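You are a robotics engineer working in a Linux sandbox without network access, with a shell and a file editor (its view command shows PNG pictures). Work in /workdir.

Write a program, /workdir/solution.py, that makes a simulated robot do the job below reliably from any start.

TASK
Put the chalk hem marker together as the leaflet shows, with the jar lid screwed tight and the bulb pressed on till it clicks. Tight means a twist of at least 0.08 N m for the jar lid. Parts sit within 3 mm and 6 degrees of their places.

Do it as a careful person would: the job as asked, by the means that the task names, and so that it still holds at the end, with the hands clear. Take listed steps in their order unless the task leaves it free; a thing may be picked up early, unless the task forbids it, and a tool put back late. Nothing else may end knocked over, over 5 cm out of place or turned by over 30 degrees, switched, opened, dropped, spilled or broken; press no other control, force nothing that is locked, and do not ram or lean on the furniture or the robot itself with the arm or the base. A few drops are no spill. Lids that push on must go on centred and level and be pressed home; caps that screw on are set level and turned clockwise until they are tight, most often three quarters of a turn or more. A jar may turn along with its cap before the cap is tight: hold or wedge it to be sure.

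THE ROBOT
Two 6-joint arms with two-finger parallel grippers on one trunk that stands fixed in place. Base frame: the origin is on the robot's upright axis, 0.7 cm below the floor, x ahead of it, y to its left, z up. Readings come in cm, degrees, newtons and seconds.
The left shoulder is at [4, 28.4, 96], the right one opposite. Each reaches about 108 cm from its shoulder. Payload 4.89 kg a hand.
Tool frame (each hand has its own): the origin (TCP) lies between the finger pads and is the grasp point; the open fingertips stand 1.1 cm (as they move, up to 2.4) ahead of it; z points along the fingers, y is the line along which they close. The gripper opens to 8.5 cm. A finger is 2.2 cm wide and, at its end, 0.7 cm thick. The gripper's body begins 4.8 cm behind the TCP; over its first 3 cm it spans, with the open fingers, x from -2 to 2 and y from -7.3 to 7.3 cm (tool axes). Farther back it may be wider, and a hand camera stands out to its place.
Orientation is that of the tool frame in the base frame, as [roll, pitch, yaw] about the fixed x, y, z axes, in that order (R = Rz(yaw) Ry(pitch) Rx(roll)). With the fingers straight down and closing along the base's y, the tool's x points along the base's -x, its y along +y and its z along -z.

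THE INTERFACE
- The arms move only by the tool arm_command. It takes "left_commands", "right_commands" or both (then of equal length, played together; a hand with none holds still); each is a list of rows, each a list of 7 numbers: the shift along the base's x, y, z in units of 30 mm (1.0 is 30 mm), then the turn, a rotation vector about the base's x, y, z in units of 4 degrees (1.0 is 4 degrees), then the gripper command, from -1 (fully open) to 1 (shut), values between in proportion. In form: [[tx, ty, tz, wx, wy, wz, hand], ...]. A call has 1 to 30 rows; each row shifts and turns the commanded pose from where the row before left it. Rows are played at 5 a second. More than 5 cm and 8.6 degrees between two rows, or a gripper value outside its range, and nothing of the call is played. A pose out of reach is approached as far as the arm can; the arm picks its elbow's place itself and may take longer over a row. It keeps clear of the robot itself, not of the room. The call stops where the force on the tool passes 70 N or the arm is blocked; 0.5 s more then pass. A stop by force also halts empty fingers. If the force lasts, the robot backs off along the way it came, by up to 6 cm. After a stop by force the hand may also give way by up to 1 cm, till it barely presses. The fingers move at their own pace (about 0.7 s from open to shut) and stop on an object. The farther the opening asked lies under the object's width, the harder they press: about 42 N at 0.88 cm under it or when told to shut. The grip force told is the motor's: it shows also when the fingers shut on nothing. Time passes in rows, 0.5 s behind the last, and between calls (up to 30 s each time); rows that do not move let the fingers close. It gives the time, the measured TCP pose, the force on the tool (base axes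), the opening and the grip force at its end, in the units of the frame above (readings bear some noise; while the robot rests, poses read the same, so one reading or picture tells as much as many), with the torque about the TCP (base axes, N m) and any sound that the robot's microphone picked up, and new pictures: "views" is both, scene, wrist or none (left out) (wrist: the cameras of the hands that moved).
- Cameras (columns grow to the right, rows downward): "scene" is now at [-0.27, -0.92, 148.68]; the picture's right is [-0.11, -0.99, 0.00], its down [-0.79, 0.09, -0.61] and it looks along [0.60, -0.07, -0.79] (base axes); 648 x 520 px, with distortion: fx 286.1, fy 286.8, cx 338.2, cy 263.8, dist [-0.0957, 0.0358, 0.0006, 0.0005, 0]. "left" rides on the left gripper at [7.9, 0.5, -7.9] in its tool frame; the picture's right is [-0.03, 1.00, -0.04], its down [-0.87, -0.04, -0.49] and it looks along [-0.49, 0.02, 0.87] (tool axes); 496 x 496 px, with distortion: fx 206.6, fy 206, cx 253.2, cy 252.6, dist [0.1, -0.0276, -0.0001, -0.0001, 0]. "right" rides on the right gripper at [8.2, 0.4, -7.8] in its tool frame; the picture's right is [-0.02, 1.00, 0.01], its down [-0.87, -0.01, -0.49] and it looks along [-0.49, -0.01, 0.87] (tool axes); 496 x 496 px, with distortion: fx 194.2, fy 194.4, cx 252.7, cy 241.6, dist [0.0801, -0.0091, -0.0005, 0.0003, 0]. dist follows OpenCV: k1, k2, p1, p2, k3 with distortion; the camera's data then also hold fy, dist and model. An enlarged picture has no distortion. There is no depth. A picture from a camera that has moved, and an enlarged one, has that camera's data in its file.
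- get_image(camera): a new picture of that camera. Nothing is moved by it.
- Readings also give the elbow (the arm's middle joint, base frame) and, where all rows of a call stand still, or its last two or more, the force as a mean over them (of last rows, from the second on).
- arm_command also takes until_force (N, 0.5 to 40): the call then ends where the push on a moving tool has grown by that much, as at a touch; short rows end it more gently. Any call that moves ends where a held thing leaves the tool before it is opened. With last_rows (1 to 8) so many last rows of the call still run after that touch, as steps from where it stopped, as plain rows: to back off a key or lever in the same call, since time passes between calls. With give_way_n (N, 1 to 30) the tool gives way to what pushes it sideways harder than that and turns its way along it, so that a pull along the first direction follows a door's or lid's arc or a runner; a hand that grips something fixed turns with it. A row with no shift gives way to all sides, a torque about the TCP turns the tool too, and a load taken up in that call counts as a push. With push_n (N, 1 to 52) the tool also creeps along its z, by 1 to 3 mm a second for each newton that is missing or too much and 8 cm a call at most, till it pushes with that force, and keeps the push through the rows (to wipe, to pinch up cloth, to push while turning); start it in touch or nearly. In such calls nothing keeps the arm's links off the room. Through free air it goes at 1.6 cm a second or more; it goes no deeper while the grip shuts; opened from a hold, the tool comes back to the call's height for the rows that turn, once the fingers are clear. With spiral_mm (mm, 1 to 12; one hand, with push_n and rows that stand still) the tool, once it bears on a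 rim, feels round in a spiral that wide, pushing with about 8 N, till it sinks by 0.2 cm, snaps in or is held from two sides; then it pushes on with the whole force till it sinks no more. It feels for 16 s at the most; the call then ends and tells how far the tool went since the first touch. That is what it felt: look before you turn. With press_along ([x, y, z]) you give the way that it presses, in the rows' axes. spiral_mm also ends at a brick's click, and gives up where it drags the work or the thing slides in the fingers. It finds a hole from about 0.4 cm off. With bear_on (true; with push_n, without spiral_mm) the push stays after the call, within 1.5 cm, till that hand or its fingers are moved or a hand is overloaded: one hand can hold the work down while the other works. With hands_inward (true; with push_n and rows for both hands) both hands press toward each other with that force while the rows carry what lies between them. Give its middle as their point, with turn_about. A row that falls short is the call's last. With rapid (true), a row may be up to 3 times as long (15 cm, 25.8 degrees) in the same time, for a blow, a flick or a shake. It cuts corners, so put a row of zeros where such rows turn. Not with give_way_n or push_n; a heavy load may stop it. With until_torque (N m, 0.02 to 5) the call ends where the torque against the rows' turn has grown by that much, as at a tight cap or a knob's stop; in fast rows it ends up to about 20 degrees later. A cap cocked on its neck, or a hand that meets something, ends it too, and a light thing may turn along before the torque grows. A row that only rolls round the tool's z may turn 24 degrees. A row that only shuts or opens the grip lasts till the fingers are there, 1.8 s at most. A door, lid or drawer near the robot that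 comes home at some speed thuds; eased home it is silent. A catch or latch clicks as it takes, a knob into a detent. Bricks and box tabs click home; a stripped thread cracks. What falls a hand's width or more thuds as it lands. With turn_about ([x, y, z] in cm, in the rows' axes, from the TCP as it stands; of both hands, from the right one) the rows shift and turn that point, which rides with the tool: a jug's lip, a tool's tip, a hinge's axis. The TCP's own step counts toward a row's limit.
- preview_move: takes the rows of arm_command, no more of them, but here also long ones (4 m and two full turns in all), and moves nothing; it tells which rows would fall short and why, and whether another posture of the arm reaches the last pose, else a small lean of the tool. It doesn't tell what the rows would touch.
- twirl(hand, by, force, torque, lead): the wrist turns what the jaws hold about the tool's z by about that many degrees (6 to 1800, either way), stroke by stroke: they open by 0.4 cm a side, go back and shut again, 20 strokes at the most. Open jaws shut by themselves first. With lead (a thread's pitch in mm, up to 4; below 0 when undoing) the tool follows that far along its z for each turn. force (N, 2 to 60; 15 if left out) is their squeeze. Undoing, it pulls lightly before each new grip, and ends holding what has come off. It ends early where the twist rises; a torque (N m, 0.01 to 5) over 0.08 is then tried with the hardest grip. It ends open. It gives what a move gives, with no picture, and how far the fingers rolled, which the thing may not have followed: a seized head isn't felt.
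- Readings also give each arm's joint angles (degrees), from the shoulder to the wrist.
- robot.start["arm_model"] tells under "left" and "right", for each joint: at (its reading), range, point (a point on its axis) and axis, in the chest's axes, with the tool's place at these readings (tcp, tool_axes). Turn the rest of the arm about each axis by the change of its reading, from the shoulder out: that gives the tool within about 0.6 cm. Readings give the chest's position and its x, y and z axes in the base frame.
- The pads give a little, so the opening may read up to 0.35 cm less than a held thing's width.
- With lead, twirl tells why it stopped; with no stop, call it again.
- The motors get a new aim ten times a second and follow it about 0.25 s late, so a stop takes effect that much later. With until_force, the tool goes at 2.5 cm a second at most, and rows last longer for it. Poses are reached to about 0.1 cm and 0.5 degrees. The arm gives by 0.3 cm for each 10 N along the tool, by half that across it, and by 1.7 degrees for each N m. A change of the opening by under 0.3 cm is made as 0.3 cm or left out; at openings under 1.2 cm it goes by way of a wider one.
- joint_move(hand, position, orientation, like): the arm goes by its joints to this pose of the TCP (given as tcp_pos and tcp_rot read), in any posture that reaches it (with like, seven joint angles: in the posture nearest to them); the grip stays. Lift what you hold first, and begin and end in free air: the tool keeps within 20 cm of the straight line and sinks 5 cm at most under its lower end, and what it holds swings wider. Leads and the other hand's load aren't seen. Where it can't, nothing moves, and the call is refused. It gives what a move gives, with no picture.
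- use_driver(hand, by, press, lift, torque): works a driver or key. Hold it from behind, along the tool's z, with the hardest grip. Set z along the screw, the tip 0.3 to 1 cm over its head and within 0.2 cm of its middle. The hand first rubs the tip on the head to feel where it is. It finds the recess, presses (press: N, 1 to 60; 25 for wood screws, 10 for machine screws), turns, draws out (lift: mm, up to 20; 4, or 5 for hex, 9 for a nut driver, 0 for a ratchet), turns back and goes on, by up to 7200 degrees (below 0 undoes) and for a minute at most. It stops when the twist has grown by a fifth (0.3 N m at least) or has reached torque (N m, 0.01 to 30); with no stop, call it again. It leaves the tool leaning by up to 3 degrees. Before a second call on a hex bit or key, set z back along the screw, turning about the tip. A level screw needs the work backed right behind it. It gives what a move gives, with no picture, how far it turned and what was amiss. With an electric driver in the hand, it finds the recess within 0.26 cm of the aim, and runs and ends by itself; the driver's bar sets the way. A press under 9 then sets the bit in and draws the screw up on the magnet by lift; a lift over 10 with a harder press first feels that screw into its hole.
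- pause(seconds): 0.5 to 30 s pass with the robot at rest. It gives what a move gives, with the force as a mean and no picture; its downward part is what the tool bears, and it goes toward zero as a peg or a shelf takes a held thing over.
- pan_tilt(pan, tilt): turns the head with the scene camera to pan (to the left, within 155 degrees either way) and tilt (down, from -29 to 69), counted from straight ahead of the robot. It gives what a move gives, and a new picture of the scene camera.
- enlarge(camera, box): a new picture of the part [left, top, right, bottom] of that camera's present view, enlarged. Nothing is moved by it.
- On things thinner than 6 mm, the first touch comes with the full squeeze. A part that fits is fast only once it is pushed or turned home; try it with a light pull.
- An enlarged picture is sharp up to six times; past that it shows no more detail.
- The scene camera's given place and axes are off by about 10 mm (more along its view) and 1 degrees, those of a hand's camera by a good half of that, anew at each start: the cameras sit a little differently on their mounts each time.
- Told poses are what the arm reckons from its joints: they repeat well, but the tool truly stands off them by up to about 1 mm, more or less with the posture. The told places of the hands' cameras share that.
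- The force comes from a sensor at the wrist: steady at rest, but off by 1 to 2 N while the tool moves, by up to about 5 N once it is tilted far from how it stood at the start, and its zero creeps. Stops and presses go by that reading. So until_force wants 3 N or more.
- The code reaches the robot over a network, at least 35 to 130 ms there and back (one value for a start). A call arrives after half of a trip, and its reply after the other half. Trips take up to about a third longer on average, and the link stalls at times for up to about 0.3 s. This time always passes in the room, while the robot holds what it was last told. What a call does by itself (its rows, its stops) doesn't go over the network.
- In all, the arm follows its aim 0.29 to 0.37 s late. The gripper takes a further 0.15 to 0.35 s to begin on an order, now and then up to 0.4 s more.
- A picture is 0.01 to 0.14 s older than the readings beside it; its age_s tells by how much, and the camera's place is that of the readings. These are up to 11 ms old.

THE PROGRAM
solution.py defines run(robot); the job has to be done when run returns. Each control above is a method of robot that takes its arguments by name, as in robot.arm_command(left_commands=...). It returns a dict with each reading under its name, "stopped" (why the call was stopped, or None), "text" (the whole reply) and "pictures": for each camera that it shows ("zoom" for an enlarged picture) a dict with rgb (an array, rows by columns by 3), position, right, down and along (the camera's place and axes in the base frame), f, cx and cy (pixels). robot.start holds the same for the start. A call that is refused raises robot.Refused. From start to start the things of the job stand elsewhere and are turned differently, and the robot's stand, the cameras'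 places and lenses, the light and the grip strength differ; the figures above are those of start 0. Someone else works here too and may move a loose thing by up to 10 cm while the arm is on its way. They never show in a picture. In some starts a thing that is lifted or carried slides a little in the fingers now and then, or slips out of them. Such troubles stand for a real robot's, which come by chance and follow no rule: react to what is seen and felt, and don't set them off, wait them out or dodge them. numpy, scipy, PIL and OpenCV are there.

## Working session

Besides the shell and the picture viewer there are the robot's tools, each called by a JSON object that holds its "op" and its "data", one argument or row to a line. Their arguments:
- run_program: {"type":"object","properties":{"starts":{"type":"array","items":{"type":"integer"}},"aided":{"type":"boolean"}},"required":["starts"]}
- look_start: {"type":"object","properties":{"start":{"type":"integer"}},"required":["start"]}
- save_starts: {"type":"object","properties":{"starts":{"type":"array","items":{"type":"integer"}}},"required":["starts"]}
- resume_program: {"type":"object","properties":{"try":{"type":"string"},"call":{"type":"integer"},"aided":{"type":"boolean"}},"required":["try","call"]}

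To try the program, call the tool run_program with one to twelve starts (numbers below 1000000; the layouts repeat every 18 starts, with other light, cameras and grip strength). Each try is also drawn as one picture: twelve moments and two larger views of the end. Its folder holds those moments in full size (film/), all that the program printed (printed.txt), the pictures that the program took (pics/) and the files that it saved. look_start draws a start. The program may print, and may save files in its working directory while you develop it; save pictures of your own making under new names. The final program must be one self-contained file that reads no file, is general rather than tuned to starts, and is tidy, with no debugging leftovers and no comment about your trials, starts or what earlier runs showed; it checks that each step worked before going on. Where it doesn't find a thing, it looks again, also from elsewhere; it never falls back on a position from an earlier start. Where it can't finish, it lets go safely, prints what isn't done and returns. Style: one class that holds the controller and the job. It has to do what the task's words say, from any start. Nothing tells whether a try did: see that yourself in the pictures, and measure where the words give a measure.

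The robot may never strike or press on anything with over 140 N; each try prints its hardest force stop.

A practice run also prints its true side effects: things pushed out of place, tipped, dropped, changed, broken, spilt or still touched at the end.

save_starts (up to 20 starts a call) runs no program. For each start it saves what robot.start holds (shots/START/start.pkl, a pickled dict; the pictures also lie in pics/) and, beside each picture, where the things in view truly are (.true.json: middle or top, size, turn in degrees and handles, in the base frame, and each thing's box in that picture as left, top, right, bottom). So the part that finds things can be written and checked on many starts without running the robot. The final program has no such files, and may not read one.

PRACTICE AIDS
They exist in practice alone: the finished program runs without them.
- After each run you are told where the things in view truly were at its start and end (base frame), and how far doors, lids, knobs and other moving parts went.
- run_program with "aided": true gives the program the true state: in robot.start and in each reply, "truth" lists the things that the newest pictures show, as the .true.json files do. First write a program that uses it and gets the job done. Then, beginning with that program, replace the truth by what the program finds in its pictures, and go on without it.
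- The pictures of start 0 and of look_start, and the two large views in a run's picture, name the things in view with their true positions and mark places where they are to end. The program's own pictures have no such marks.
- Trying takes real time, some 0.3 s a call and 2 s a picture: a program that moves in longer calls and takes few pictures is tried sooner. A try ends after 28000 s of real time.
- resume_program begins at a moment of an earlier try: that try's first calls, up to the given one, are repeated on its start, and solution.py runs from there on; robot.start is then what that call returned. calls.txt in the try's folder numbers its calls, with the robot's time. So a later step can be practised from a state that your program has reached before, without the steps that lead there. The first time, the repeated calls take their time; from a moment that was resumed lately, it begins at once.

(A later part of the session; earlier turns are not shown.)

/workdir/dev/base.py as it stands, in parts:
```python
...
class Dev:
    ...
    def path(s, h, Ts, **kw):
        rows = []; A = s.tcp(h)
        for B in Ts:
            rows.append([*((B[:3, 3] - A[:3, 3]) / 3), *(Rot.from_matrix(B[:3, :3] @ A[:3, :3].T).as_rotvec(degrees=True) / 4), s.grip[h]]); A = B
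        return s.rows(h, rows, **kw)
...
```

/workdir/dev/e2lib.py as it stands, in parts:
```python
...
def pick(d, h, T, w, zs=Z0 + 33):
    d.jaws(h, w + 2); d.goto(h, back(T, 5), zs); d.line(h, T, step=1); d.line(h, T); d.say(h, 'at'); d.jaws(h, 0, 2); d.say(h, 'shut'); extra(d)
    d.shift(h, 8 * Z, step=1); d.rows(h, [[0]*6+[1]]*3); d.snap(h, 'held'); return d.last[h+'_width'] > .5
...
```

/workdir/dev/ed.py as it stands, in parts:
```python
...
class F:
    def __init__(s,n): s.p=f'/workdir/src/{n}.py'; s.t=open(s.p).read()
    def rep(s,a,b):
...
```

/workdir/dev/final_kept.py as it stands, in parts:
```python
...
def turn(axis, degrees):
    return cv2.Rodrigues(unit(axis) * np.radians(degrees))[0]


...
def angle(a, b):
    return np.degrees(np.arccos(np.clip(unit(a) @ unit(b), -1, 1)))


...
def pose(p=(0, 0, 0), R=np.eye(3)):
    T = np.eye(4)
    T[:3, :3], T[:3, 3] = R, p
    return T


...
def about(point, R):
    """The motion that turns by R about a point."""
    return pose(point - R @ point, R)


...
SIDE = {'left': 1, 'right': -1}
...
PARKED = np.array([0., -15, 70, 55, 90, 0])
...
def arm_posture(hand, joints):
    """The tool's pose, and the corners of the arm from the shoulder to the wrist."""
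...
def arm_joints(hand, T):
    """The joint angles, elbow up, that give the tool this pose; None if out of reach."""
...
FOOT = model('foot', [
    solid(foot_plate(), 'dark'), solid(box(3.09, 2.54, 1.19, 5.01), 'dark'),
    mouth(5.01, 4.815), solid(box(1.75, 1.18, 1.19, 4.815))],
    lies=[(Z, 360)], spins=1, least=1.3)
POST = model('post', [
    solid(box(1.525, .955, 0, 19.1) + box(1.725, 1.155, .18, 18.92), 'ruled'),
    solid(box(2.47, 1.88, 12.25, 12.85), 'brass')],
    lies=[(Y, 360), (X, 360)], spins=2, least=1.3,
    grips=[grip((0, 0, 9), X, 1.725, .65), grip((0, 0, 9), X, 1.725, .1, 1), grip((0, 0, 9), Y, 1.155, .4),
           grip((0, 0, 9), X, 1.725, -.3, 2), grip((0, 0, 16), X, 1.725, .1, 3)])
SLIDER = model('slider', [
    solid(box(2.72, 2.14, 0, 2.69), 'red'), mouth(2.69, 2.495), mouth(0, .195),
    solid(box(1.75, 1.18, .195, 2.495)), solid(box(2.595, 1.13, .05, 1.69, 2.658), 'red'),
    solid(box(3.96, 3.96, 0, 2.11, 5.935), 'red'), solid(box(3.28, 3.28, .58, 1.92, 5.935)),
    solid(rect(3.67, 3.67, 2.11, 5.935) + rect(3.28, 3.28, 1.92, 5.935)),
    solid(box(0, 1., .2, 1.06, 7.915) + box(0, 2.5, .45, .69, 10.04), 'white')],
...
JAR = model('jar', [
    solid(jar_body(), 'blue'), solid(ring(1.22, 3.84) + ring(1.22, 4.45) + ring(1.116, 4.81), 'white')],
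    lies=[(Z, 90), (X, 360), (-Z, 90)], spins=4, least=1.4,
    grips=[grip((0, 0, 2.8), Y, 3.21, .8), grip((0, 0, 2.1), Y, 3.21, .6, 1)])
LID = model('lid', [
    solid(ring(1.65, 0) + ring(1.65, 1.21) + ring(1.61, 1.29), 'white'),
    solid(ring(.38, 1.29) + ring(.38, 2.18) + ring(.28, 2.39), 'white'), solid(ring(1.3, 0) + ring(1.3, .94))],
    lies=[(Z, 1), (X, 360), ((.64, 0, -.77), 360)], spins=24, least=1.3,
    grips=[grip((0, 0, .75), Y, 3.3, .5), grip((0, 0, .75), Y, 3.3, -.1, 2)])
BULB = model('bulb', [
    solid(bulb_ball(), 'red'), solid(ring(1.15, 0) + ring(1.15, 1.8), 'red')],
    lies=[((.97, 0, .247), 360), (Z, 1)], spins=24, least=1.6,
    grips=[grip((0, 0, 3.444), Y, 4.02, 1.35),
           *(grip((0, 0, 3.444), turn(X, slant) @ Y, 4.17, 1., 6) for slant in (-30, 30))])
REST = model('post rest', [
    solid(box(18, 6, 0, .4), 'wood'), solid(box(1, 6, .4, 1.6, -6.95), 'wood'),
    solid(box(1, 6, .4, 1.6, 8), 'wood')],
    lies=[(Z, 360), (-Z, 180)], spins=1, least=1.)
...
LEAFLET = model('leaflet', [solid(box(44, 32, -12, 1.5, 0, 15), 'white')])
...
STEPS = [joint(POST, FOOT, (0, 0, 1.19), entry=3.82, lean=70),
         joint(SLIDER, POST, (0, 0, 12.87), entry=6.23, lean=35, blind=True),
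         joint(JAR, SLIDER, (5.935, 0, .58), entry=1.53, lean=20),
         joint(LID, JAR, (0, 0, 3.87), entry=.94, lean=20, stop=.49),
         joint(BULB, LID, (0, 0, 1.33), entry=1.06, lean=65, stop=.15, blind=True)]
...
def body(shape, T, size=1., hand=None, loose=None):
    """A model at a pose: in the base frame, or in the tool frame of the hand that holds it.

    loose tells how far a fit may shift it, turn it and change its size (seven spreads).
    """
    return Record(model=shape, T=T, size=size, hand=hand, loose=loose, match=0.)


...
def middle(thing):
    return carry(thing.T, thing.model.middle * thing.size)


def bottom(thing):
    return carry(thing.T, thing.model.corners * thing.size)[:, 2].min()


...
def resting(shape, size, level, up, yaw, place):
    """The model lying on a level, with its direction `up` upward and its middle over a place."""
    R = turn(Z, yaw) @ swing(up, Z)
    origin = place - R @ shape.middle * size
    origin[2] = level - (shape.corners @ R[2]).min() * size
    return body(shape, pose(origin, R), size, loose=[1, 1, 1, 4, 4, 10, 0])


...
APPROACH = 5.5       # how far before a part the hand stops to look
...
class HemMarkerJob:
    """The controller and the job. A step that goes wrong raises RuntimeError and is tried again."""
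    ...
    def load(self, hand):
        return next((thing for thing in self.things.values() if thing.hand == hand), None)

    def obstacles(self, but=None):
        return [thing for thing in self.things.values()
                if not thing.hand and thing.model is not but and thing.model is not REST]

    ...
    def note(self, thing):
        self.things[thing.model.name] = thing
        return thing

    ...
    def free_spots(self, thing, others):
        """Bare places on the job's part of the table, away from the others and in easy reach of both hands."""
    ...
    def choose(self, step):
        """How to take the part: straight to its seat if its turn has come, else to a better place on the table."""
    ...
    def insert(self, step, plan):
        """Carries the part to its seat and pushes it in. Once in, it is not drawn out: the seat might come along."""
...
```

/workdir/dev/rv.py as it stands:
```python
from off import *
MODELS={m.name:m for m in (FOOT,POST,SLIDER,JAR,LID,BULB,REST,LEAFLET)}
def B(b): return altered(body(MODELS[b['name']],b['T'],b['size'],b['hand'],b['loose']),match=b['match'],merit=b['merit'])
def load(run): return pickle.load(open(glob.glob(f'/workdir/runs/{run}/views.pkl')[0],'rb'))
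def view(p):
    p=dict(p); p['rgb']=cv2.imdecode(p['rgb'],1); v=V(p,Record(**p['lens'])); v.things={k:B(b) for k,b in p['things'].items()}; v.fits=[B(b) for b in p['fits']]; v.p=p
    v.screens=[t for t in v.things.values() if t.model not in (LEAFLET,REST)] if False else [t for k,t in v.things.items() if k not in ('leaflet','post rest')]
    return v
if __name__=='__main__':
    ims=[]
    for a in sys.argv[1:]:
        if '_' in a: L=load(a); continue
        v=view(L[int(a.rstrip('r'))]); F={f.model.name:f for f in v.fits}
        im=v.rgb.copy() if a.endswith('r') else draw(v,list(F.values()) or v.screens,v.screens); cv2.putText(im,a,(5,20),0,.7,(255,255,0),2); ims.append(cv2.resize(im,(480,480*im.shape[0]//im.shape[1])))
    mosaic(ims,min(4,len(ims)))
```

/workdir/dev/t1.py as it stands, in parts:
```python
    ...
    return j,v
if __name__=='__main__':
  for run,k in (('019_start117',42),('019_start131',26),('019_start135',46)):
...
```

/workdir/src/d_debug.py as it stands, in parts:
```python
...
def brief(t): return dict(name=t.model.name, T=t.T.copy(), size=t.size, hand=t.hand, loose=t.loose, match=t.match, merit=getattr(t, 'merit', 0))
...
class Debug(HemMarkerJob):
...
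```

View /tmp/mos_last.png

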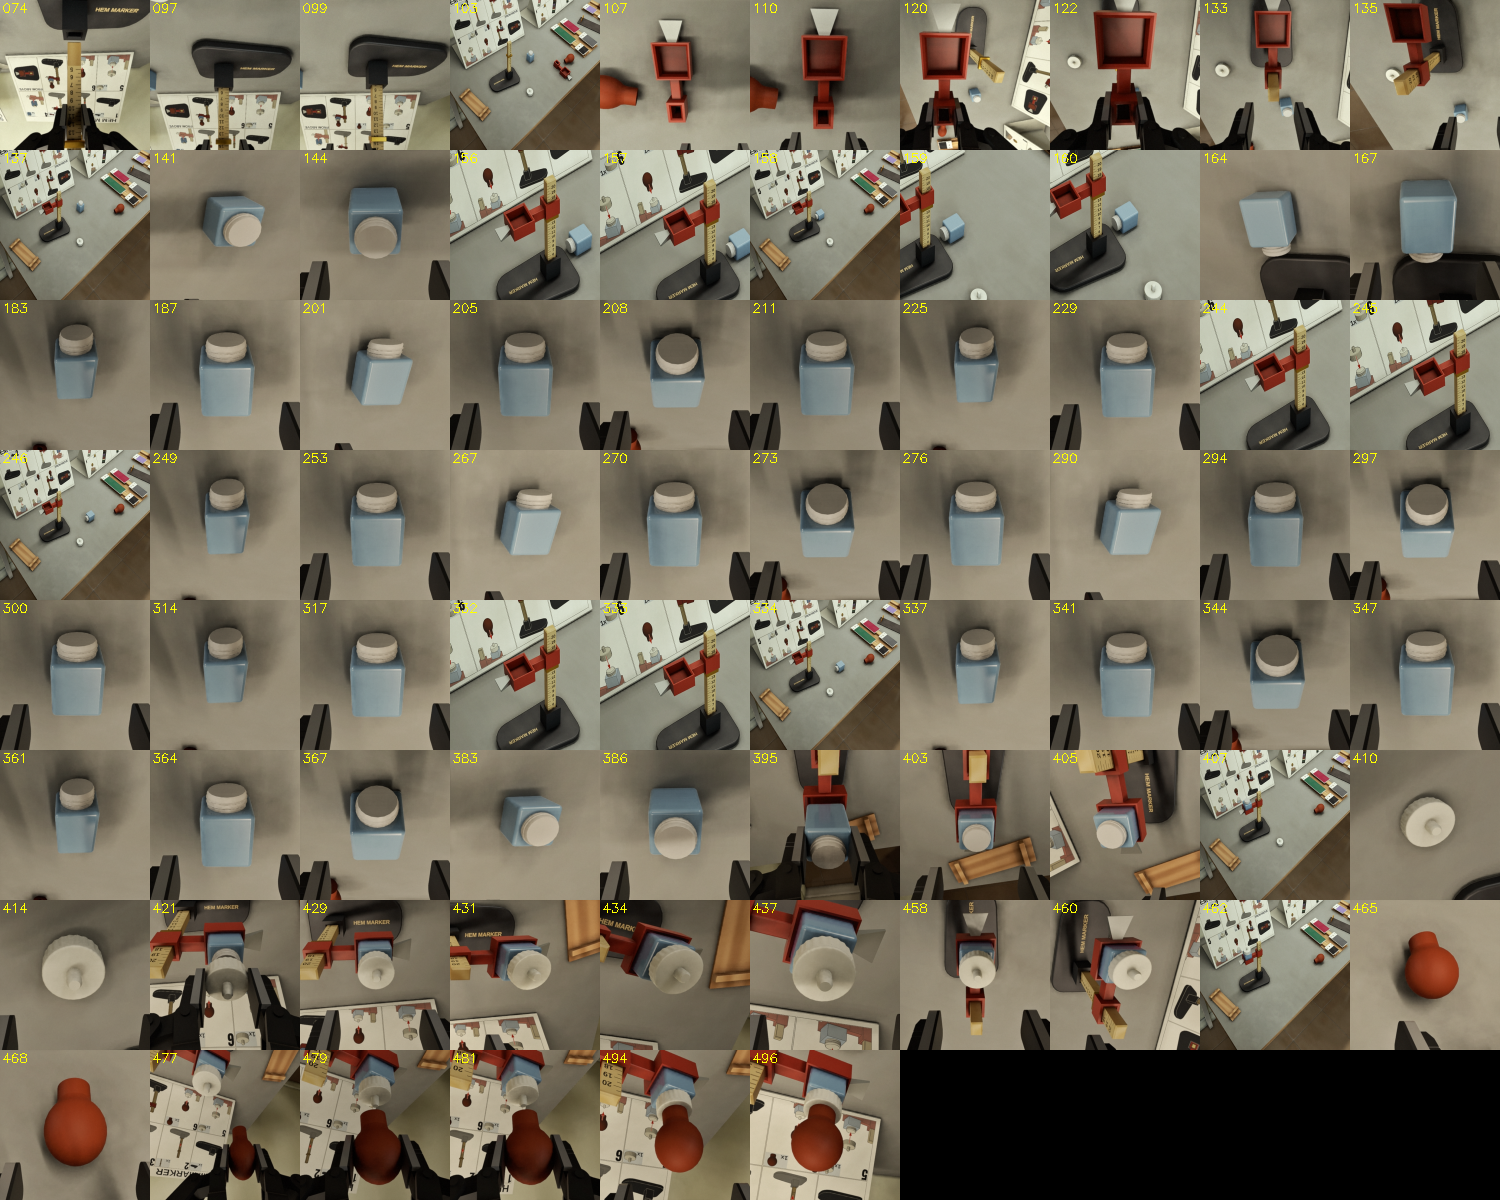

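```bash
cd /workdir && cmp solution.py /tmp/final1.py && echo final; sed -n 738,760p solution.py; sed -n 978,1093p solution.py; sed -n 1311,1404p solution.py; cat build.sh; cat src/d_debug.py
```

```text
final
    return least


def grasps(shape, size):
    """The ways in which the tool can hold a part, each with the tool's pose in the part's frame.

    It counts against a way if the hand's camera looks straight down the part and misses its lower end.
    """
    for way, side, lean in product(shape.grips, (1, -1), range(0, 360, 15)):
        y, width = side * way.across, way.width * size
        z = turn(way.across, lean) @ unit(y * y[2] - Z)
        tcp = way.point * size + z * (way.depth - fingertip(width))
        T = pose(tcp, np.c_[np.cross(y, z), y, z])
        if gap(moved_balls(T, hand_balls(width + .5)), [body(shape, np.eye(4), size)]) > .2:
            yield Record(T=T, width=width, cost=way.cost + max(0, 33 - angle(carry(T, (8, 0, -8)), Z)) / 8)


def spun(thing_pose, shape):
    """The poses in which a part is the same as in this one."""
    return [thing_pose @ pose(R=turn(Z, 360 * k / shape.spins)) for k in range(shape.spins)]


def straight(A, B, step):
    # ------------------------------------------------------------ choosing poses

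    def leaflet_row(self):
        """Where the neighbours' leaflets may stand: in line with this job's."""
        return [altered(thing, model=LEAFLET_ROW) for thing in self.things.values() if thing.model is LEAFLET]

    def strain(self, hand, T, opening, things):
        """What speaks against this pose; infinite if the arm cannot take it."""
        joints = arm_joints(hand, T)
        if joints is None or leeway(joints) < 5:
            return np.inf
        balls, least = self.clearance(hand, T, opening, things)
        heights = balls[:, 2] - balls[:, 3] - self.table
        if least < -.1 or (heights < .12 + .3 * balls[:, 3]).any():
            return np.inf
        cost = 1 / (least + .25) + max(0, 3 - leeway(joints) / 7) + (5 - gap(balls, self.leaflet_row())) / 2
        if self.room is not None and heights.min() < 3:
            low, rests = balls[heights < 3], [thing for thing in self.things.values() if thing.model is REST]
            cost += np.clip(1 + low[:, 3] - plan_values(self.room, low), 0, 1).mean() * 4
            cost += max(0, .8 - gap(low, rests)) * 4
        return cost

    def handling(self, hand, tools, width, things):
        """Of these poses, the best at which to grip or let go, with the opening to use there."""
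        options = [Record(cost=np.inf)]
        for (index, T), (play, cost) in product(tools, ((.8, 0), (.35, 1))):
            cost += (angle(T[:3, 2], -Z) / 40) ** 2 + self.strain(hand, T, width + 2 * play, things)
            if cost < min(option.cost for option in options):
                cost += self.strain(hand, T @ pose(-APPROACH * Z), width + 2 * play, things) / 2
                cost += np.abs(arm_joints(hand, T) - self.joints(hand)).max() / 150
                options.append(Record(cost=cost, T=T, index=index, opening=width + 2 * play))
        return min(options, key=lambda option: option.cost)

    def joints(self, hand):
        return np.delete(self.readings[f'{hand}_joint angles'], 2)

    def carries(self, thing, goals, lean, askew=0):
        """The ways to take the thing and hold it at one of the goal poses, best first.

        The hand may come askew by so many degrees, which is good enough to move the thing on the table.
        """
        def usable(poses, grasp, most):
            tools = enumerate(T @ grasp.T for T in poses)
            return [(k, T) for k, T in tools if abs(T[2, 1]) < .4 and -T[2, 2] > np.cos(np.radians(most))]

        plans, others, starts = [], self.obstacles(thing.model), spun(thing.T, thing.model)
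        for grasp in grasps(thing.model, thing.size):
            picks = [(k, about(carry(T, 1.5 * Z), turn(Z, askew)) @ T) for k, T in usable(starts, grasp, 68)]
            places, width = usable(goals, grasp, lean), grasp.width + abs(askew) / 20
            for hand in SIDE if picks and places else ():
                pick = self.handling(hand, picks, width, others)
                place = self.handling(hand, places if pick.cost < np.inf else [], width, others)
                if place.cost < np.inf:
                    cost = grasp.cost + pick.cost + place.cost - 1.5 * alike(self.tool(hand), pick.T, 16, 12)
                    plans.append(Record(hand=hand, grasp=grasp, pick=pick, place=place, cost=cost))
        return sorted(plans, key=lambda plan: plan.cost)

    def homes(self, step):
        """The poses in which the step's part sits right."""
        return spun(self.things[step.seat.name].T @ pose(step.place * self.size), step.part)

    def foresee(self, step):
        """A copy of the job with the marker built up as far as it will be at this step."""
        future = copy(self)
        future.things = dict(self.things)
        for earlier in STEPS[self.done:]:
            if earlier.part is step.part:
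                return future
            future.things[earlier.part.name] = body(earlier.part, future.homes(earlier)[0], self.size)

    def awkward(self, step):
        """Whether the part, left where it is, will be hard to take straight to its seat when its turn comes."""
        future = self.foresee(step)
        plans = future.carries(self.things[step.part.name], future.homes(step), step.lean)
        return not any(plan.pick.cost + plan.grasp.cost < 6 for plan in plans)

    def free_spots(self, thing, others):
        """Bare places on the job's part of the table, away from the others and in easy reach of both hands."""
        spots = np.mgrid[-45:46:2, -45:46:2, 0:1].reshape(3, -1).T + np.r_[self.bench.mean(0), self.table]
        outside = -np.array([cv2.pointPolygonTest(self.bench, tuple(spot[:2]), True) for spot in spots])
        spots = spots[outside < 4]
        apart = np.array([10 + gap(np.r_[spot + Z, 10][None], others) for spot in spots])
        room = np.minimum(plan_values(self.room, spots), apart)
        far = np.max([norm((spots - shoulder(hand))[:, :2], axis=1) for hand in SIDE], axis=0)
        merit = np.minimum(room, thing.model.radius + 6) + apart / 3 - (far - 78).clip(0) / 3
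        chosen = []
        for k in np.argsort(-merit):
            if room[k] > min(thing.model.radius, 4) + 1 and all(norm(spots[k] - other) > 8 for other in chosen):
                chosen.append(spots[k])
        return chosen[:5]

    def fits_on_table(self, thing, others):
        balls = part_balls(thing)
        return gap(balls, others) > 2 and (plan_values(self.room, balls) > balls[:, 3] + 1).all()

    def choose(self, step):
        """How to take the part: straight to its seat if its turn has come, else to a better place on the table."""
        thing, future = self.things[step.part.name], self.foresee(step)
        homes = future.homes(step)
        if step.part is STEPS[self.done].part:
            if direct := self.carries(thing, [thing.T] if self.engaged(step) else homes, step.lean):
                return altered(direct[0], direct=True)
        others = future.obstacles(step.part) + self.obstacles(step.part)
        for askew, (up, _) in product((0, 25, -25), thing.model.lies):
            relays = []
            for spot in self.free_spots(thing, others):
                goals = [resting(thing.model, self.size, self.table, up, yaw, spot) for yaw in range(0, 360, 45)]
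                goals = [goal for goal in goals if self.fits_on_table(goal, others)]
                for plan in self.carries(thing, [goal.T for goal in goals], 65, askew)[:2]:
                    relays.append(altered(plan, direct=False))
                    if future.carries(goals[plan.place.index], homes, step.lean):
                        return relays[-1]
            if relays:
                return relays[0]
        raise RuntimeError(f'no hand can take the {step.part.name} where it lies')

    # ------------------------------------------------------------ taking and leaving

    def offset(self, step):
        """How far the part is from sitting right: sideways, above its place, and in degrees; and that place."""
        part = self.things[step.part.name]
        T = self.tool(part.hand) @ part.T if part.hand else part.T
        home = max(self.homes(step), key=lambda home: home[:3, 0] @ T[:3, 0])
        if step.part.spins > 4:
            home[:3, :3] = swing(T[:3, 2], home[:3, 2]) @ T[:3, :3]
        off = inv(home) @ T
        return Record(aside=norm(off[:2, 3]), above=off[2, 3], degrees=norm(turn_vector(off[:3, :3])), home=home)

    def engaged(self, step):
        off = self.offset(step)
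        return off.aside < .5 and off.degrees < 9 and -.6 < off.above < step.entry - .15

    def approach(self, step):
        """Brings a hand before the part, measuring it from two sides on the way. Returns the plan."""
        name, views, plan = step.part.name, [], self.choose(step)
        for _ in range(6):
            hand, before = plan.hand, plan.pick.T @ pose(-APPROACH * Z)
            known = altered(self.things[name], loose=ON_AXIS if self.engaged(step) else ANYWHERE)
            self.jaws(hand, plan.pick.opening)
            stand = before if views else self.viewpoint(hand, pose(4 * Z) @ before, known, middle(known), before)
            self.bring(hand, stand)
            view = self.look(hand, middle(known), step.part.radius + (2 if views else 3.5))
            thing = track(view, known, Z, 30 / step.part.radius, 1 if views else 2.5, self.screens())
            if not views and not self.engaged(step):
                level = self.table if bottom(known) < self.table + 2 else bottom(known)
                rival = identify(view, step.part, self.size, level, middle(known), self.screens())
                thing = rival if rival.merit > thing.merit + .05 else thing
            if thing.merit < step.part.least - .15:
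                self.decoys.append((name, middle(known)))
                raise RuntimeError(f'the {name} is not where it was')
            unmoved = views and views[-1].lens is view.lens and norm(middle(thing) - middle(known)) < .8
            views = views[-1:] + [view] if unmoved else [view]
            fit(views, [thing], self.screens())
            self.note(settled(view, flattened(thing), self.table))
            plan = self.choose(step)
            if unmoved and plan.hand == hand and alike(before, plan.pick.T @ pose(-APPROACH * Z), 2.5, 20):
                return plan
        raise RuntimeError(f'the pictures of the {name} do not agree')

    def take(self, step):
        """Grips the part where it lies. Returns the plan."""
        plan = self.approach(step)
        hand, thing = plan.hand, self.things[step.part.name]
        self.opening[hand] = plan.pick.opening
        self.glide(hand, plan.pick.T @ pose(-(APPROACH - 1) * Z))
        if self.feel(hand, plan.pick.T, .4):
            self.glide(hand, pose(.3 * Z) @ self.tool(hand))
            if norm((self.tool(hand) - plan.pick.T)[:3, 3]) > .7:
                raise RuntimeError(f'the fingers met something on their way to the {step.part.name}')
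        self.jaws(hand, 0)
        self.wait(hand, 2)
        if abs(self.width(hand) - plan.grasp.width) > (.4 if plan.direct and step.part is not BULB else 1.5):
            self.jaws(hand, max(plan.pick.opening, self.width(hand) + 1))
            raise RuntimeError(f'the fingers did not close on the {step.part.name} as they should')
        held = inv(self.tool(hand)) @ plan.pick.T @ inv(plan.grasp.T)
        self.note(altered(thing, T=held, hand=hand))
        self.source = plan.pick
        return plan

    def let_go(self, hand, opening):
        """Opens the fingers and draws them back along their length."""
        if load := self.load(hand):
            self.note(altered(load, T=self.tool(hand) @ load.T, hand=None))
        self.jaws(hand, opening)
        self.glide(hand, within_reach(hand, self.tool(hand) @ pose(-(APPROACH + 2) * Z)))

    def lift(self, hand, height):
        self.glide(hand, within_reach(hand, pose(height * Z) @ self.tool(hand)), .7)

    def put_down(self, hand, site):
        """Sets the load on the table, by touch, at a pose that was planned for it."""
        self.travel(hand, within_reach(hand, pose(3 * Z) @ site.T))
        if not self.feel(hand, pose(Z) @ site.T, .3):
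            self.feel(hand, pose(-.6 * Z) @ site.T, .15, 4)
        self.let_go(hand, site.opening)

    def set_aside(self, plan):
        self.lift(plan.hand, 3)
        self.put_down(plan.hand, plan.place)

    def make_room(self):
        """Sets aside, in two tries at most, later parts that the marker would shut in or that crowd the next part."""
        current = STEPS[self.done]
        for step in STEPS[self.done + 1:]:
            name = step.part.name
            crowds = gap(part_balls(self.things[name]), [self.things[current.part.name]]) < 2
            if self.shifted.count(name) < 2 and (self.awkward(step) or crowds and self.awkward(current)):
                self.shifted.append(name)
                self.set_aside(self.take(step))

#!/bin/bash
# usage: build.sh [final]
cd /workdir
{ cat src/a_geometry.py; for f in b_vision c_job; do sed '1,/^#>>>/d' src/$f.py; done; [ "$1" = final ] || { sed '1,/^#>>>/d' src/d_debug.py; [ -n "$1" ] && cat "$1"; } ; } > solution.py
python -m py_compile solution.py && wc -l solution.py
from c_job import *
#>>>
import pickle, time, traceback
np.set_printoptions(precision=2, suppress=True, linewidth=200)
NAMES = {'foot': 'hem marker foot', 'post': 'ruled post', 'slider': 'nozzle slider', 'jar': 'chalk jar', 'lid': 'jar lid', 'bulb': 'puffer bulb', 'post rest': 'post rest'}
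LOG = []; VIEWS = []; JOB = []; FITS = []
def log(*a): LOG.append(f"{JOB[0].readings['t']:6.1f} #{JOB[0].n} " + ' '.join(f'{x:.2f}' if isinstance(x, float) else str(x) for x in a))
def brief(t): return dict(name=t.model.name, T=t.T.copy(), size=t.size, hand=t.hand, loose=t.loose, match=t.match, merit=getattr(t, 'merit', 0))
def err(t, view=None):
    tr = (VIEWS[view.k]['truth'] if view else JOB[0].truth).get(NAMES.get(t.model.name))
    if not tr: return ''
    T = ((view.tools[t.hand] if view else JOB[0].tool(t.hand)) @ t.T) if t.hand else t.T
    return f"err {carry(T, t.model.middle * t.size) - tr['centre']} tilt {angle(T[:3, 2], Z):.1f}/{tr['tilt']} yaw {np.degrees(np.arctan2(T[1, 0], T[0, 0])):.1f}/{tr['yaw']}"
def wrap(name):
    f = globals()[name]
    def g(view, *a):
        g.depth[0] += 1; r = f(view, *a); g.depth[0] -= 1
        if isinstance(view, list): view = view[-1]
        if not g.depth[0]:
            log(f'  {name} v{view.k}', r.model.name, 'merit', float(r.merit), 'match', float(r.match), middle(r), 'up', r.T[2, :3], err(r, view)); VIEWS[view.k]['fits'].append(brief(r))
        return r
    g.depth = DEPTH; globals()[name] = g
DEPTH = [0]
for n in ('track', 'identify', 'find_leaflet', 'best_fit'): wrap(n)
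class Debug(HemMarkerJob):
    n = 0
    def call(self, control, **a):
        self.n += 1; r = super().call(control, **a)
        if control == 'enlarge': self.truth = {}
        for t in r.get('truth') or []: self.truth[t['name']] = t
        if control == 'enlarge':
            p = dict(r['pictures']['zoom']); p['rgb'] = cv2.imencode('.png', p['rgb'])[1]
            p.update(cam=a['camera'], tcps={h: self.tool(h) for h in SIDE}, widths={h: self.width(h) for h in SIDE}, truth=dict(self.truth), things={k: brief(t) for k, t in self.things.items()}, fits=[], lens=dict(vars(altered(self.lenses[a['camera']], error=self.lenses[a['camera']].error.copy()))), table=self.table, size=self.size); VIEWS.append(p)
        heard = [l for l in r['text'].splitlines() if l.startswith('heard')]
        o = {k: v for k, v in a.items() if 'commands' not in k and k != 'press_along'}
        if control in ('arm_command', 'twirl') and (o or r['stopped'] or heard):
            h = a.get('hand') or ('left' if 'left_commands' in a else 'right'); s = ''
            if self.load(h) and self.done < 5: off = self.offset(STEPS[self.done]); s = f'above {off.above:.2f} aside {off.aside:.2f}'
            log('   ', control, o, (r['stopped'] or '')[-45:], heard or '', self.tool(h)[:3, 3], 'F', r[h + '_wrist_force'], 'M', r[h + '_torque'], 'w', self.width(h), s, r.get('fingers rolled', ''), r.get('strokes', ''))
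        return r
    def look(self, *a):
        v = super().look(*a); v.k = len(VIEWS) - 1; return v
    def note(self, t):
        log('  note', t.model.name, t.hand or '', middle(t), 'match', float(t.match), 'size', f'{t.size:.3f}', err(t)); return super().note(t)
    def calibrate(self, h):
        c = self.lenses[h].checks; super().calibrate(h)
        if not c: log('calibrated', h, self.lenses[h].checks, self.lenses[h].error)
    def choose(self, step):
        t0 = time.process_time(); p = super().choose(step)
        log('  plan', p.hand, 'direct' if p.direct else 'RELAY', 'cost', float(p.cost), float(p.pick.cost), float(p.place.cost), 'tcp', p.grasp.T[:3, 3], 'x', p.grasp.T[:3, 0], 'lean', round(angle(p.pick.T[:3, 2], -Z)), round(angle(p.place.T[:3, 2], -Z)), 'open', float(p.pick.opening), f'{time.process_time() - t0:.1f}s'); return p
    def inspect(self, step, hand):
        o = super().inspect(step, hand); t = self.things[step.part.name]; log('INSPECT', step.part.name, f'v{len(VIEWS) - 1}', 'aside', float(o.aside), 'above', float(o.above), 'deg', float(o.degrees), 'match', float(t.match), 'seat', float(self.things[step.seat.name].match), 'ASKEW' if t.loose is ANYWHERE else '', err(t)); VIEWS[-1]['fits'].append(brief(t)); VIEWS[-2]['fits'].append(brief(t)); return o
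    def succeeds(self, action):
        def a():
            try: action()
            except Exception as e: log('TROUBLE', str(e) if isinstance(e, RuntimeError) else traceback.format_exc(), self.width('left'), self.width('right')); raise
        return super().succeeds(a)
MOST_TROUBLES = 5
def traced(name):
    f = getattr(Debug, name)
    def g(self, *a, **k):
        log(name, *[getattr(getattr(x, 'part', x), 'name', '') for x in a], f'cpu {time.process_time():.0f}'); return f(self, *a, **k)
    setattr(Debug, name, g)
for n in ('survey', 'review', 'locate', 'take', 'line_up', 'sink', 'take_stock', 'enter', 'put_down', 'let_go', 'screw_tight', 'has_slid', 'push_in', 'set_aside'):
    if hasattr(Debug, n): traced(n)
def run(robot):
    for c in ('scene', 'left', 'right'):
        if c not in robot.start['pictures']: robot.start['pictures'][c] = robot.get_image(camera=c)['pictures'][c]
    job = Debug(robot); job.truth = {}; JOB.append(job)
    try: job.run()
    except Exception: print(traceback.format_exc()[-900:]); log(traceback.format_exc())
    print('t', job.readings['t'], 'views', len(VIEWS), 'calls', job.n, f'cpu {time.process_time():.0f}')
    open('log.txt', 'w').write('\n'.join(LOG) + '\n'); pickle.dump(VIEWS, open('views.pkl', 'wb'))
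```

```bash
cd /workdir && cat dev/job.py dev/awk.py | head -70; cat > /tmp/dump.py <<'E'
STATES = []
_choose = Debug.choose
def _dumping(self, step):
    STATES.append(pickle.dumps(dict(step=step.part.name, things={k: brief(t) for k, t in self.things.items()},
        readings={k: v for k, v in self.readings.items() if k != 'pictures'}, size=self.size, table=self.table, bench=self.bench,
        room=None if self.room is None else (vars(self.room) if hasattr(self.room, '__dict__') else self.room), done=self.done, mounts=self.mounts, opening=self.opening)))
    pickle.dump(STATES, open('states.pkl', 'wb'))
    return _choose(self, step)
Debug.choose = _dumping
E
./build.sh /tmp/dump.py; sed -n 668,690p dev/final_kept.py; sed -n 569,580p dev/final_kept.py; sed -n 933,943p dev/final_kept.py
```

```text
from rv import *
from c_job import *
import c_job
def job_at(v):
    j=HemMarkerJob.__new__(HemMarkerJob); p=v.p
    j.things=dict(v.things); j.table=p['table']; j.size=p['size']; j.room=None; j.decoys=[]; j.readings={}
    for h in SIDE: put(j,h,p['tcps'][h],p['widths'][h])
    j.mounts={h:pose([8,.4,-7.9],np.c_[[0,1,0],[-.87,0,-.49],[-.49,0,.87]]) for h in SIDE}
    j.opening=dict(p['widths'])
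    return j
def put(j,h,T,w=None):
    j.readings[h+'_tcp_pos']=T[:3,3]; j.readings[h+'_tcp_rot']=Rotation.from_matrix(T[:3,:3]).as_euler('xyz',degrees=True)
    if w is not None: j.readings[h+'_width']=w
    q=arm_joints(h,T); j.readings[h+'_joint angles']=np.insert(q if q is not None else PARKED,2,0)
from job import *
for d in sorted(glob.glob('/workdir/runs/01[456]*/views.pkl')):
    run=d.split('/')[-2]; L=load(run)
    ks=[k for k,p in enumerate(L) if 'bulb' in p['things'] and p['cam']!='scene']
    if not ks: continue
    j=job_at(view(L[ks[0]])); j.done=0; out=[]; t0=time.time()
    for h in SIDE: put(j,h,arm_posture(h,PARKED)[0])
    for st in STEPS:
        f=j.foresee(st); P=f.carries(j.things[st.part.name],f.homes(st),st.lean)
        out.append(f'{st.part.name} '+(f'{min(p.pick.cost+p.grasp.cost for p in P):.1f} ({P[0].hand[0]} {P[0].grasp.cost:.0f} {P[0].pick.cost:.1f} {P[0].place.cost:.1f})' if P else 'NONE'))
    print(run[-3:],' | '.join(out),f'{time.time()-t0:.0f}s')
1739 solution.py
        found.append(altered(body(LEAFLET, pose(places[merit.argmax()], R), size), merit=merit.max()))
    return max(found, key=lambda leaflet: leaflet.merit)


def free_room(view, table, known):
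    """For each cell of the plan, how far it is to anything but bare table and the known things."""
    tone = cv2.GaussianBlur(view.tone, (0, 0), 1.2)
    rough = norm(tone - cv2.GaussianBlur(tone, (0, 0), 3), axis=2) > .15
    bare = ~rough & (np.ptp(tone, axis=2) < .22) & (tone[..., 1] > -.75)
    halo = np.ones((int(view.f / 25),) * 2)
    plan = plan_view(view, np.maximum(bare, cv2.dilate(covered(view, known), halo)), table)
    return cv2.distanceTransform(cv2.medianBlur(np.uint8(plan > .5), 3), cv2.DIST_L2, 5) * PLAN_CELL


def plan_values(plan, points):
    column, row = np.round((points[:, :2] - PLAN_CORNER) / PLAN_CELL).astype(int).clip(0, np.array(PLAN_CELLS) - 1).T
    return plan[row, column]


# ---------------------------------------------------------------- room for the arms

@lru_cache
def hand_balls(width):


def resting(shape, size, level, up, yaw, place):
    """The model lying on a level, with its direction `up` upward and its middle over a place."""
    R = turn(Z, yaw) @ swing(up, Z)
    origin = place - R @ shape.middle * size
    origin[2] = level - (shape.corners @ R[2]).min() * size
    return body(shape, pose(origin, R), size, loose=[1, 1, 1, 4, 4, 10, 0])


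def all_yaws(shape, size, level, lie, place):
    return [resting(shape, size, level, lie[0], yaw, place) for yaw in np.arange(0, lie[1], 36 / shape.radius)]

    def clearance(self, hand, T, opening, things):
        """The balls of the arm and its load at this pose, and how far they stay from the things and the robot."""
        load, own = self.load(hand), robot_balls(hand)
        carried = np.vstack([part_balls(load), hand_balls(opening)]) if load else hand_balls(opening)
        balls = np.vstack([moved_balls(T, carried), arm_balls(hand, arm_joints(hand, T))])
        bulk = balls[balls[:, 3] > 2]
        apart = norm(bulk[:, None, :3] - own[:, :3], axis=2) - bulk[:, 3:] - own[:, 3]
        return balls, min(gap(balls, things), apart.min())

    def path_margin(self, hand, path):
```

{"op": "run_program", "data": {
  "starts": [351122],
  "aided": true
}}

```text
start 351122: the program ran to its end; ended at 600 s after 259 calls; force stops 0; side effects: none; picture: runs/030_start351122/film.png
truly, at the start (base frame, cm): hem marker foot middle [60.0, 15.4, 75.7], turned 130.0 degrees; ruled post middle [44.9, 24.2, 75.1], turned -48.0 degrees; nozzle slider middle [71.5, -15.7, 74.6], turned -131.0 degrees; chalk jar middle [75.8, 3.1, 75.6], turned 141.0 degrees; jar lid middle [56.2, 0.9, 74.4], turned -92.0 degrees; puffer bulb middle [78.9, -19.2, 75.0], turned 173.0 degrees; leaflet middle [84.2, 30.3, 86.5], turned -44.0 degrees; post rest middle [45.2, 27.3, 74.0], turned -30.0 degrees
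truly, at the end (base frame, cm): hem marker foot middle [60.0, 15.4, 75.7], turned 130.0 degrees; ruled post middle [62.0, 13.1, 84.2], turned -50.0 degrees; nozzle slider middle [59.1, 16.5, 88.8], turned 130.0 degrees; chalk jar middle [58.0, 17.8, 90.2], turned -140.0 degrees; jar lid middle [57.9, 17.9, 93.0], turned 130.0 degrees; puffer bulb middle [57.9, 18.0, 96.0], turned -103.0 degrees
The post is on the foot.
Trouble: the slider slipped out of the fingers.
The slider is on the post.
The jar is on the slider.
The lid is tight at 0.16 N m.
The lid is on the jar.
The bulb is on the lid.
t 599.5 views 80 calls 259 cpu 102
```

```bash
cd /workdir && cp dev/final_kept.py solution.py && d=$(ls -d runs/030*) && echo $d && grep -E "plan|TROUBLE|note jar" $d/log.txt | cut -c1-220 | head -90
```

```text
runs/030_start351122
  70.2 #40   note jar  [75.71  2.78 75.51] match 0.84 size 1.036 err [-0.09 -0.32 -0.09] tilt 1.1/0 yaw 50.0/141.0
  77.5 #49   plan left direct cost 5.65 2.37 2.28 tcp [ 0.    1.66 10.99] x [ 0.    0.71 -0.71] lean 45 45 open 3.39 0.1s
  91.8 #52   plan left direct cost 3.22 1.49 3.23 tcp [ 0.   -1.56 10.23] x [ 0.   -0.5  -0.87] lean 37 60 open 3.39 0.1s
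  98.9 #55   plan left direct cost 3.17 1.50 3.18 tcp [ 0.   -1.56 10.23] x [ 0.   -0.5  -0.87] lean 34 60 open 3.39 0.1s
 101.8 #58   plan left direct cost 3.21 1.54 3.17 tcp [ 0.   -1.56 10.23] x [ 0.   -0.5  -0.87] lean 36 60 open 3.39 0.1s
 154.7 #81   plan left direct cost 2.96 1.36 1.60 tcp [0.   0.   2.99] x [ 1. -0.  0.] lean 1 0 open 3.82 0.2s
 165.8 #84   plan left direct cost 1.20 0.79 1.91 tcp [0.   0.   2.99] x [ 1. -0.  0.] lean 0 0 open 3.82 0.2s
 173.6 #87   plan left direct cost 1.14 0.72 1.92 tcp [0.   0.   2.99] x [ 1. -0.  0.] lean 0 0 open 3.82 0.2s
 185.2 #93 TROUBLE the slider slipped out of the fingers 0.00 8.53
 195.4 #101   plan right direct cost 2.48 0.75 1.73 tcp [0.   0.   2.99] x [ 1. -0.  0.] lean 1 0 open 3.82 0.2s
 219.7 #109   plan right direct cost 0.83 0.35 1.98 tcp [0.   0.   2.99] x [ 1. -0.  0.] lean 1 0 open 3.82 0.2s
 227.4 #112   plan right direct cost 0.85 0.33 2.02 tcp [0.   0.   2.99] x [ 1. -0.  0.] lean 0 0 open 3.82 0.2s
 281.1 #135   plan right direct cost 2.51 0.77 1.70 tcp [0.   0.   4.45] x [ 1. -0.  0.] lean 1 1 open 4.93 0.2s
 291.5 #138   note jar  [75.67  3.02 75.57] match 0.88 size 1.036 err [-0.13 -0.08 -0.03] tilt 0.6/0 yaw 51.1/141.0
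 291.5 #138   plan right direct cost 0.45 0.41 1.51 tcp [0.   0.   4.45] x [ 1. -0.  0.] lean 1 1 open 4.93 0.2s
 296.2 #141   note jar  [75.77  2.97 75.76] match 0.84 size 1.036 err [-0.03 -0.13  0.16] tilt 0.2/0 yaw 50.9/141.0
 296.2 #141   plan right direct cost 0.39 0.32 1.53 tcp [0.   0.   4.45] x [ 1. -0.  0.] lean 0 1 open 4.93 0.2s
 304.6 #145   note jar right [-0.14 -0.03  1.97] match 0.84 size 1.036 err [-0.03 -0.03  0.16] tilt 0.2/0 yaw -129.1/141.0
 313.7 #148   note jar right [-0.23 -0.04  3.51] match 0.87 size 1.036 err [ 0.05 -0.04  0.05] tilt 6.9/7 yaw -49.9/-140.0
 316.8 #150   note jar right [-0.27 -0.06  3.54] match 0.91 size 1.036 err [0.02 0.05 0.07] tilt 0.6/1 yaw -49.7/-140.0
 329.3 #155   note jar  [58.11 17.77 90.31] match 0.91 size 1.036 err [0.01 0.07 0.01] tilt 0.7/0 yaw -50.2/-140.0
 335.2 #160   note jar  [58.13 17.69 90.41] match 0.81 size 1.036 err [ 0.03 -0.11  0.11] tilt 0.5/2 yaw -50.0/-140.0
 342.7 #162   plan right direct cost 2.10 0.85 1.25 tcp [0.   0.   2.61] x [ 1. -0.  0.] lean 2 1 open 5.02 1.7s
 352.6 #165   plan right direct cost -0.06 0.37 1.07 tcp [0.   0.   2.61] x [ 1. -0.  0.] lean 2 1 open 5.02 1.5s
 358.6 #168   plan right direct cost -0.06 0.33 1.11 tcp [0.   0.   2.61] x [ 1. -0.  0.] lean 1 1 open 5.02 1.5s
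 374.2 #175   note jar  [58.04 17.72 90.41] match 0.95 size 1.036 err [-0.06 -0.08  0.11] tilt 0.7/2 yaw 130.8/-140.0
 392.7 #185   note jar  [58.04 17.71 90.42] match 0.94 size 1.036 err [0.14 0.01 0.12] tilt 0.7/2 yaw 130.8/-139.0
 392.7 #185   plan right direct cost 2.11 0.83 1.28 tcp [0.   0.   2.61] x [-1.  0.  0.] lean 1 1 open 5.02 0.3s
 397.3 #188   plan right direct cost 0.73 0.99 1.25 tcp [0.   0.   2.61] x [-1.  0.  0.] lean 1 1 open 5.02 0.3s
 401.2 #191   plan right direct cost 0.62 0.78 1.34 tcp [0.   0.   2.61] x [-1.  0.  0.] lean 1 1 open 5.02 0.3s
 500.1 #211   note jar  [57.87 17.52 90.41] match 0.92 size 1.036 err [-0.23 -0.28  0.11] tilt 0.8/2 yaw 130.2/-142.0
 507.2 #213   plan right direct cost 3.48 1.98 1.49 tcp [-0.45  0.    4.34] x [-0.87  0.   -0.5 ] lean 43 29 open 5.77 0.4s
 515.4 #216   plan right direct cost 1.65 1.66 1.49 tcp [-0.45  0.    4.34] x [-0.87  0.   -0.5 ] lean 45 29 open 5.77 0.4s
 519.9 #219   plan right direct cost 1.59 1.56 1.53 tcp [0.45 0.   4.34] x [ 0.87  0.   -0.5 ] lean 44 29 open 5.77 0.4s
```

```bash
cd /workdir/dev && nproc && cat > relay.py <<'E'
import sys,pickle,glob,time
sys.path.insert(0,'/workdir/src')
from c_job import *
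np.set_printoptions(precision=2,suppress=True,linewidth=200)
MODELS={m.name:m for m in (FOOT,POST,SLIDER,JAR,LID,BULB,REST,LEAFLET)}
def put(j,h,T):
    j.readings[h+'_tcp_pos']=T[:3,3]; j.readings[h+'_tcp_rot']=Rotation.from_matrix(T[:3,:3]).as_euler('xyz',degrees=True)
    q=arm_joints(h,T); j.readings[h+'_joint angles']=np.insert(q if q is not None else PARKED,2,0)
def job_of(s):
    j=HemMarkerJob.__new__(HemMarkerJob); j.__dict__.update({k:v for k,v in s.items() if k!='step'}); j.readings=dict(j.readings)
    j.things={k:body(MODELS[t['name']],t['T'].copy(),t['size'],t['hand'],t['loose']) for k,t in s['things'].items()}
    return j
def states(run):
    out={}
    for b in pickle.load(open(run+'/states.pkl','rb')):
        s=pickle.loads(b)
        if STEPS[s['done']].part.name==s['step']: out.setdefault(s['step'],s)
    return out
def simulate(j,rng,most=6,verbose=False,noise=1.):
    step=STEPS[j.done]; name=step.part.name
    for n in range(most):
        t=j.things[name]; t.T=about(middle(t),turn(rng.normal(size=3),rng.normal()*1.*noise))@pose(rng.normal(size=3)*.08*noise)@t.T
        try: p=j.choose(step)
        except RuntimeError as e: return -1
        if p.direct: return n
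        t.T=p.place.T@inv(p.pick.T)@t.T
        if verbose: print('   relay',p.hand,'to',middle(t),'up',t.T[2,:3],'axis',t.T[:3,2],'lean',round(angle(p.pick.T[:3,2],-Z)),round(angle(p.place.T[:3,2],-Z)),'bottom',round(bottom(t)-j.table,2))
        t.T=pose((j.table-bottom(t))*Z)@t.T
        for h in SIDE: put(j,h,p.place.T@pose(-(APPROACH+2)*Z) if h==p.hand else arm_posture(h,PARKED)[0])
    return most
if __name__=='__main__':
    S=states('/workdir/runs/030_start351122'); rng=np.random.default_rng(0)
    for xy,yaw in (((69,8),0),((69,8),-30),((69,8),150),((72,3),90),((66,-2),45),((66,-2),200),((66,-2),270)):
        j=job_of(S['jar']); j.note(resting(JAR,j.size,j.table,X,yaw,np.r_[xy,0.])); t0=time.time()
        print(xy,yaw,'axis',j.things['jar'].T[:3,2]); print('  ->',simulate(j,rng,verbose=True),f'{time.time()-t0:.0f}s')
    print([s for s in j.free_spots(j.things['jar'],j.obstacles(JAR))])
E
python relay.py; sed -n 586,612p final_kept.py; sed -n 688,702p final_kept.py
```

```text
2
(69, 8) 0 axis [-1.  0.  0.]
   relay left to [70.87 -2.76 74.64] up [ 1. -0.  0.] axis [-0.71 -0.71  0.  ] lean 30 30 bottom 0.0
   relay left to [70.87 -2.76 75.47] up [0. 0. 1.] axis [-0.  0.  1.] lean 60 30 bottom -0.0
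  -> 2 3s
(69, 8) -30 axis [-0.87  0.5   0.  ]
   relay right to [70.87 -2.76 74.64] up [ 1. -0.  0.] axis [0.71 0.71 0.  ] lean 1 0 bottom 0.0
   relay left to [70.87 -2.76 75.47] up [0. 0. 1.] axis [0. 0. 1.] lean 30 60 bottom 0.0
  -> 2 3s
(69, 8) 150 axis [ 0.87 -0.5   0.  ]
   relay right to [70.87 -2.76 75.47] up [ 0. -0.  1.] axis [-0.  0.  1.] lean 30 60 bottom 0.0
  -> 1 1s
(72, 3) 90 axis [-0. -1.  0.]
   relay right to [70.87 -2.76 75.47] up [ 0. -0.  1.] axis [0. 0. 1.] lean 60 30 bottom 0.0
  -> 1 1s
(66, -2) 45 axis [-0.71 -0.71  0.  ]
   relay left to [70.87 -2.76 75.47] up [0. 0. 1.] axis [-0. -0.  1.] lean 60 30 bottom 0.0
  -> 1 1s
(66, -2) 200 axis [0.94 0.34 0.  ]
   relay left to [70.87 -2.76 75.47] up [0. 0. 1.] axis [0. 0. 1.] lean 31 60 bottom 0.0
  -> 1 1s
(66, -2) 270 axis [0. 1. 0.]
   relay right to [70.87 -2.76 74.64] up [ 1. -0.  0.] axis [0.71 0.71 0.  ] lean 1 0 bottom 0.0
   relay left to [70.87 -2.76 75.47] up [ 0. -0.  1.] axis [0. 0. 1.] lean 30 60 bottom 0.0
  -> 2 4s
[array([70.87, -2.76, 72.98]), array([64.87, -8.76, 72.98]), array([78.87, -0.76, 72.98]), array([44.87, 17.24, 72.98]), array([48.87,  9.24, 72.98])]
    return altered(thing, T=pose(spot - middle(thing)) @ thing.T)


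def flattened(thing):
    """A lying post rolled flat on its side, as its roll hardly shows in a picture; any other thing as it is."""
    if thing.model is not POST or abs(thing.T[2, 2]) > .5:
        return thing
    roll = np.degrees(np.arctan2(thing.T[2, 1], thing.T[2, 0]))
    return altered(thing, T=thing.T @ pose(R=turn(Z, (roll + 45) % 90 - 45)))


def settled(view, part, table):
    """The part moved up the line of sight if it seems sunk in the table; its ends may hang over the edge."""
    corners = carry(part.T, part.model.corners * part.size)
    lowest = corners[norm(corners - middle(part), axis=1) < 4, 2].min()
    return lowered(view, part, middle(part)[2] + max(0, table - lowest))


def resized(view, thing, size):
    """A thing of another size that looks just the same in this view."""
    eye = eye_of(view)[:3, 3]
    return altered(thing, size=size, T=pose(eye + (thing.T[:3, 3] - eye) * size / thing.size, thing.T[:3, :3]))


def levelled(thing):
    return altered(thing, T=about(middle(thing), swing(thing.T[:3, 2], Z)) @ thing.T)


@lru_cache
def hand_balls(width):
    """Balls (x, y, z, radius) that stand for the gripper and its camera, in the tool frame."""
    tip, y = fingertip(width), width / 2
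    half = np.array([(x, y + out, tip - back, 0) for x in (-1.1, 0, 1.1) for out, count in ((0, 7), (.7, 4))
                     for back in np.linspace(0, 3.8, count)]
                    + [(0, y + .85, tip - 1.2, .5), (0, y + 1.1, tip - 2.6, .75), (0, y + 1.7, tip - 4.6, 1.3),
                       (.7, y + 1.9, tip - 6.5, 1.4), (-.7, y + 1.9, tip - 6.5, 1.4),
                       (0, 5, -7.2, 2.2), (0, 1.5, -7, 2.3)])
    return np.vstack([half, half * (1, -1, 1, 1), (8.6, 0, -9, 3.2), (5, 0, -11.5, 2.5),
                      (0, 0, -11, 4.3), (0, 0, -15, 4.6), (0, 0, -19.5, 5), (0, 0, -28, 5.5)])


def moved_balls(T, balls):
```

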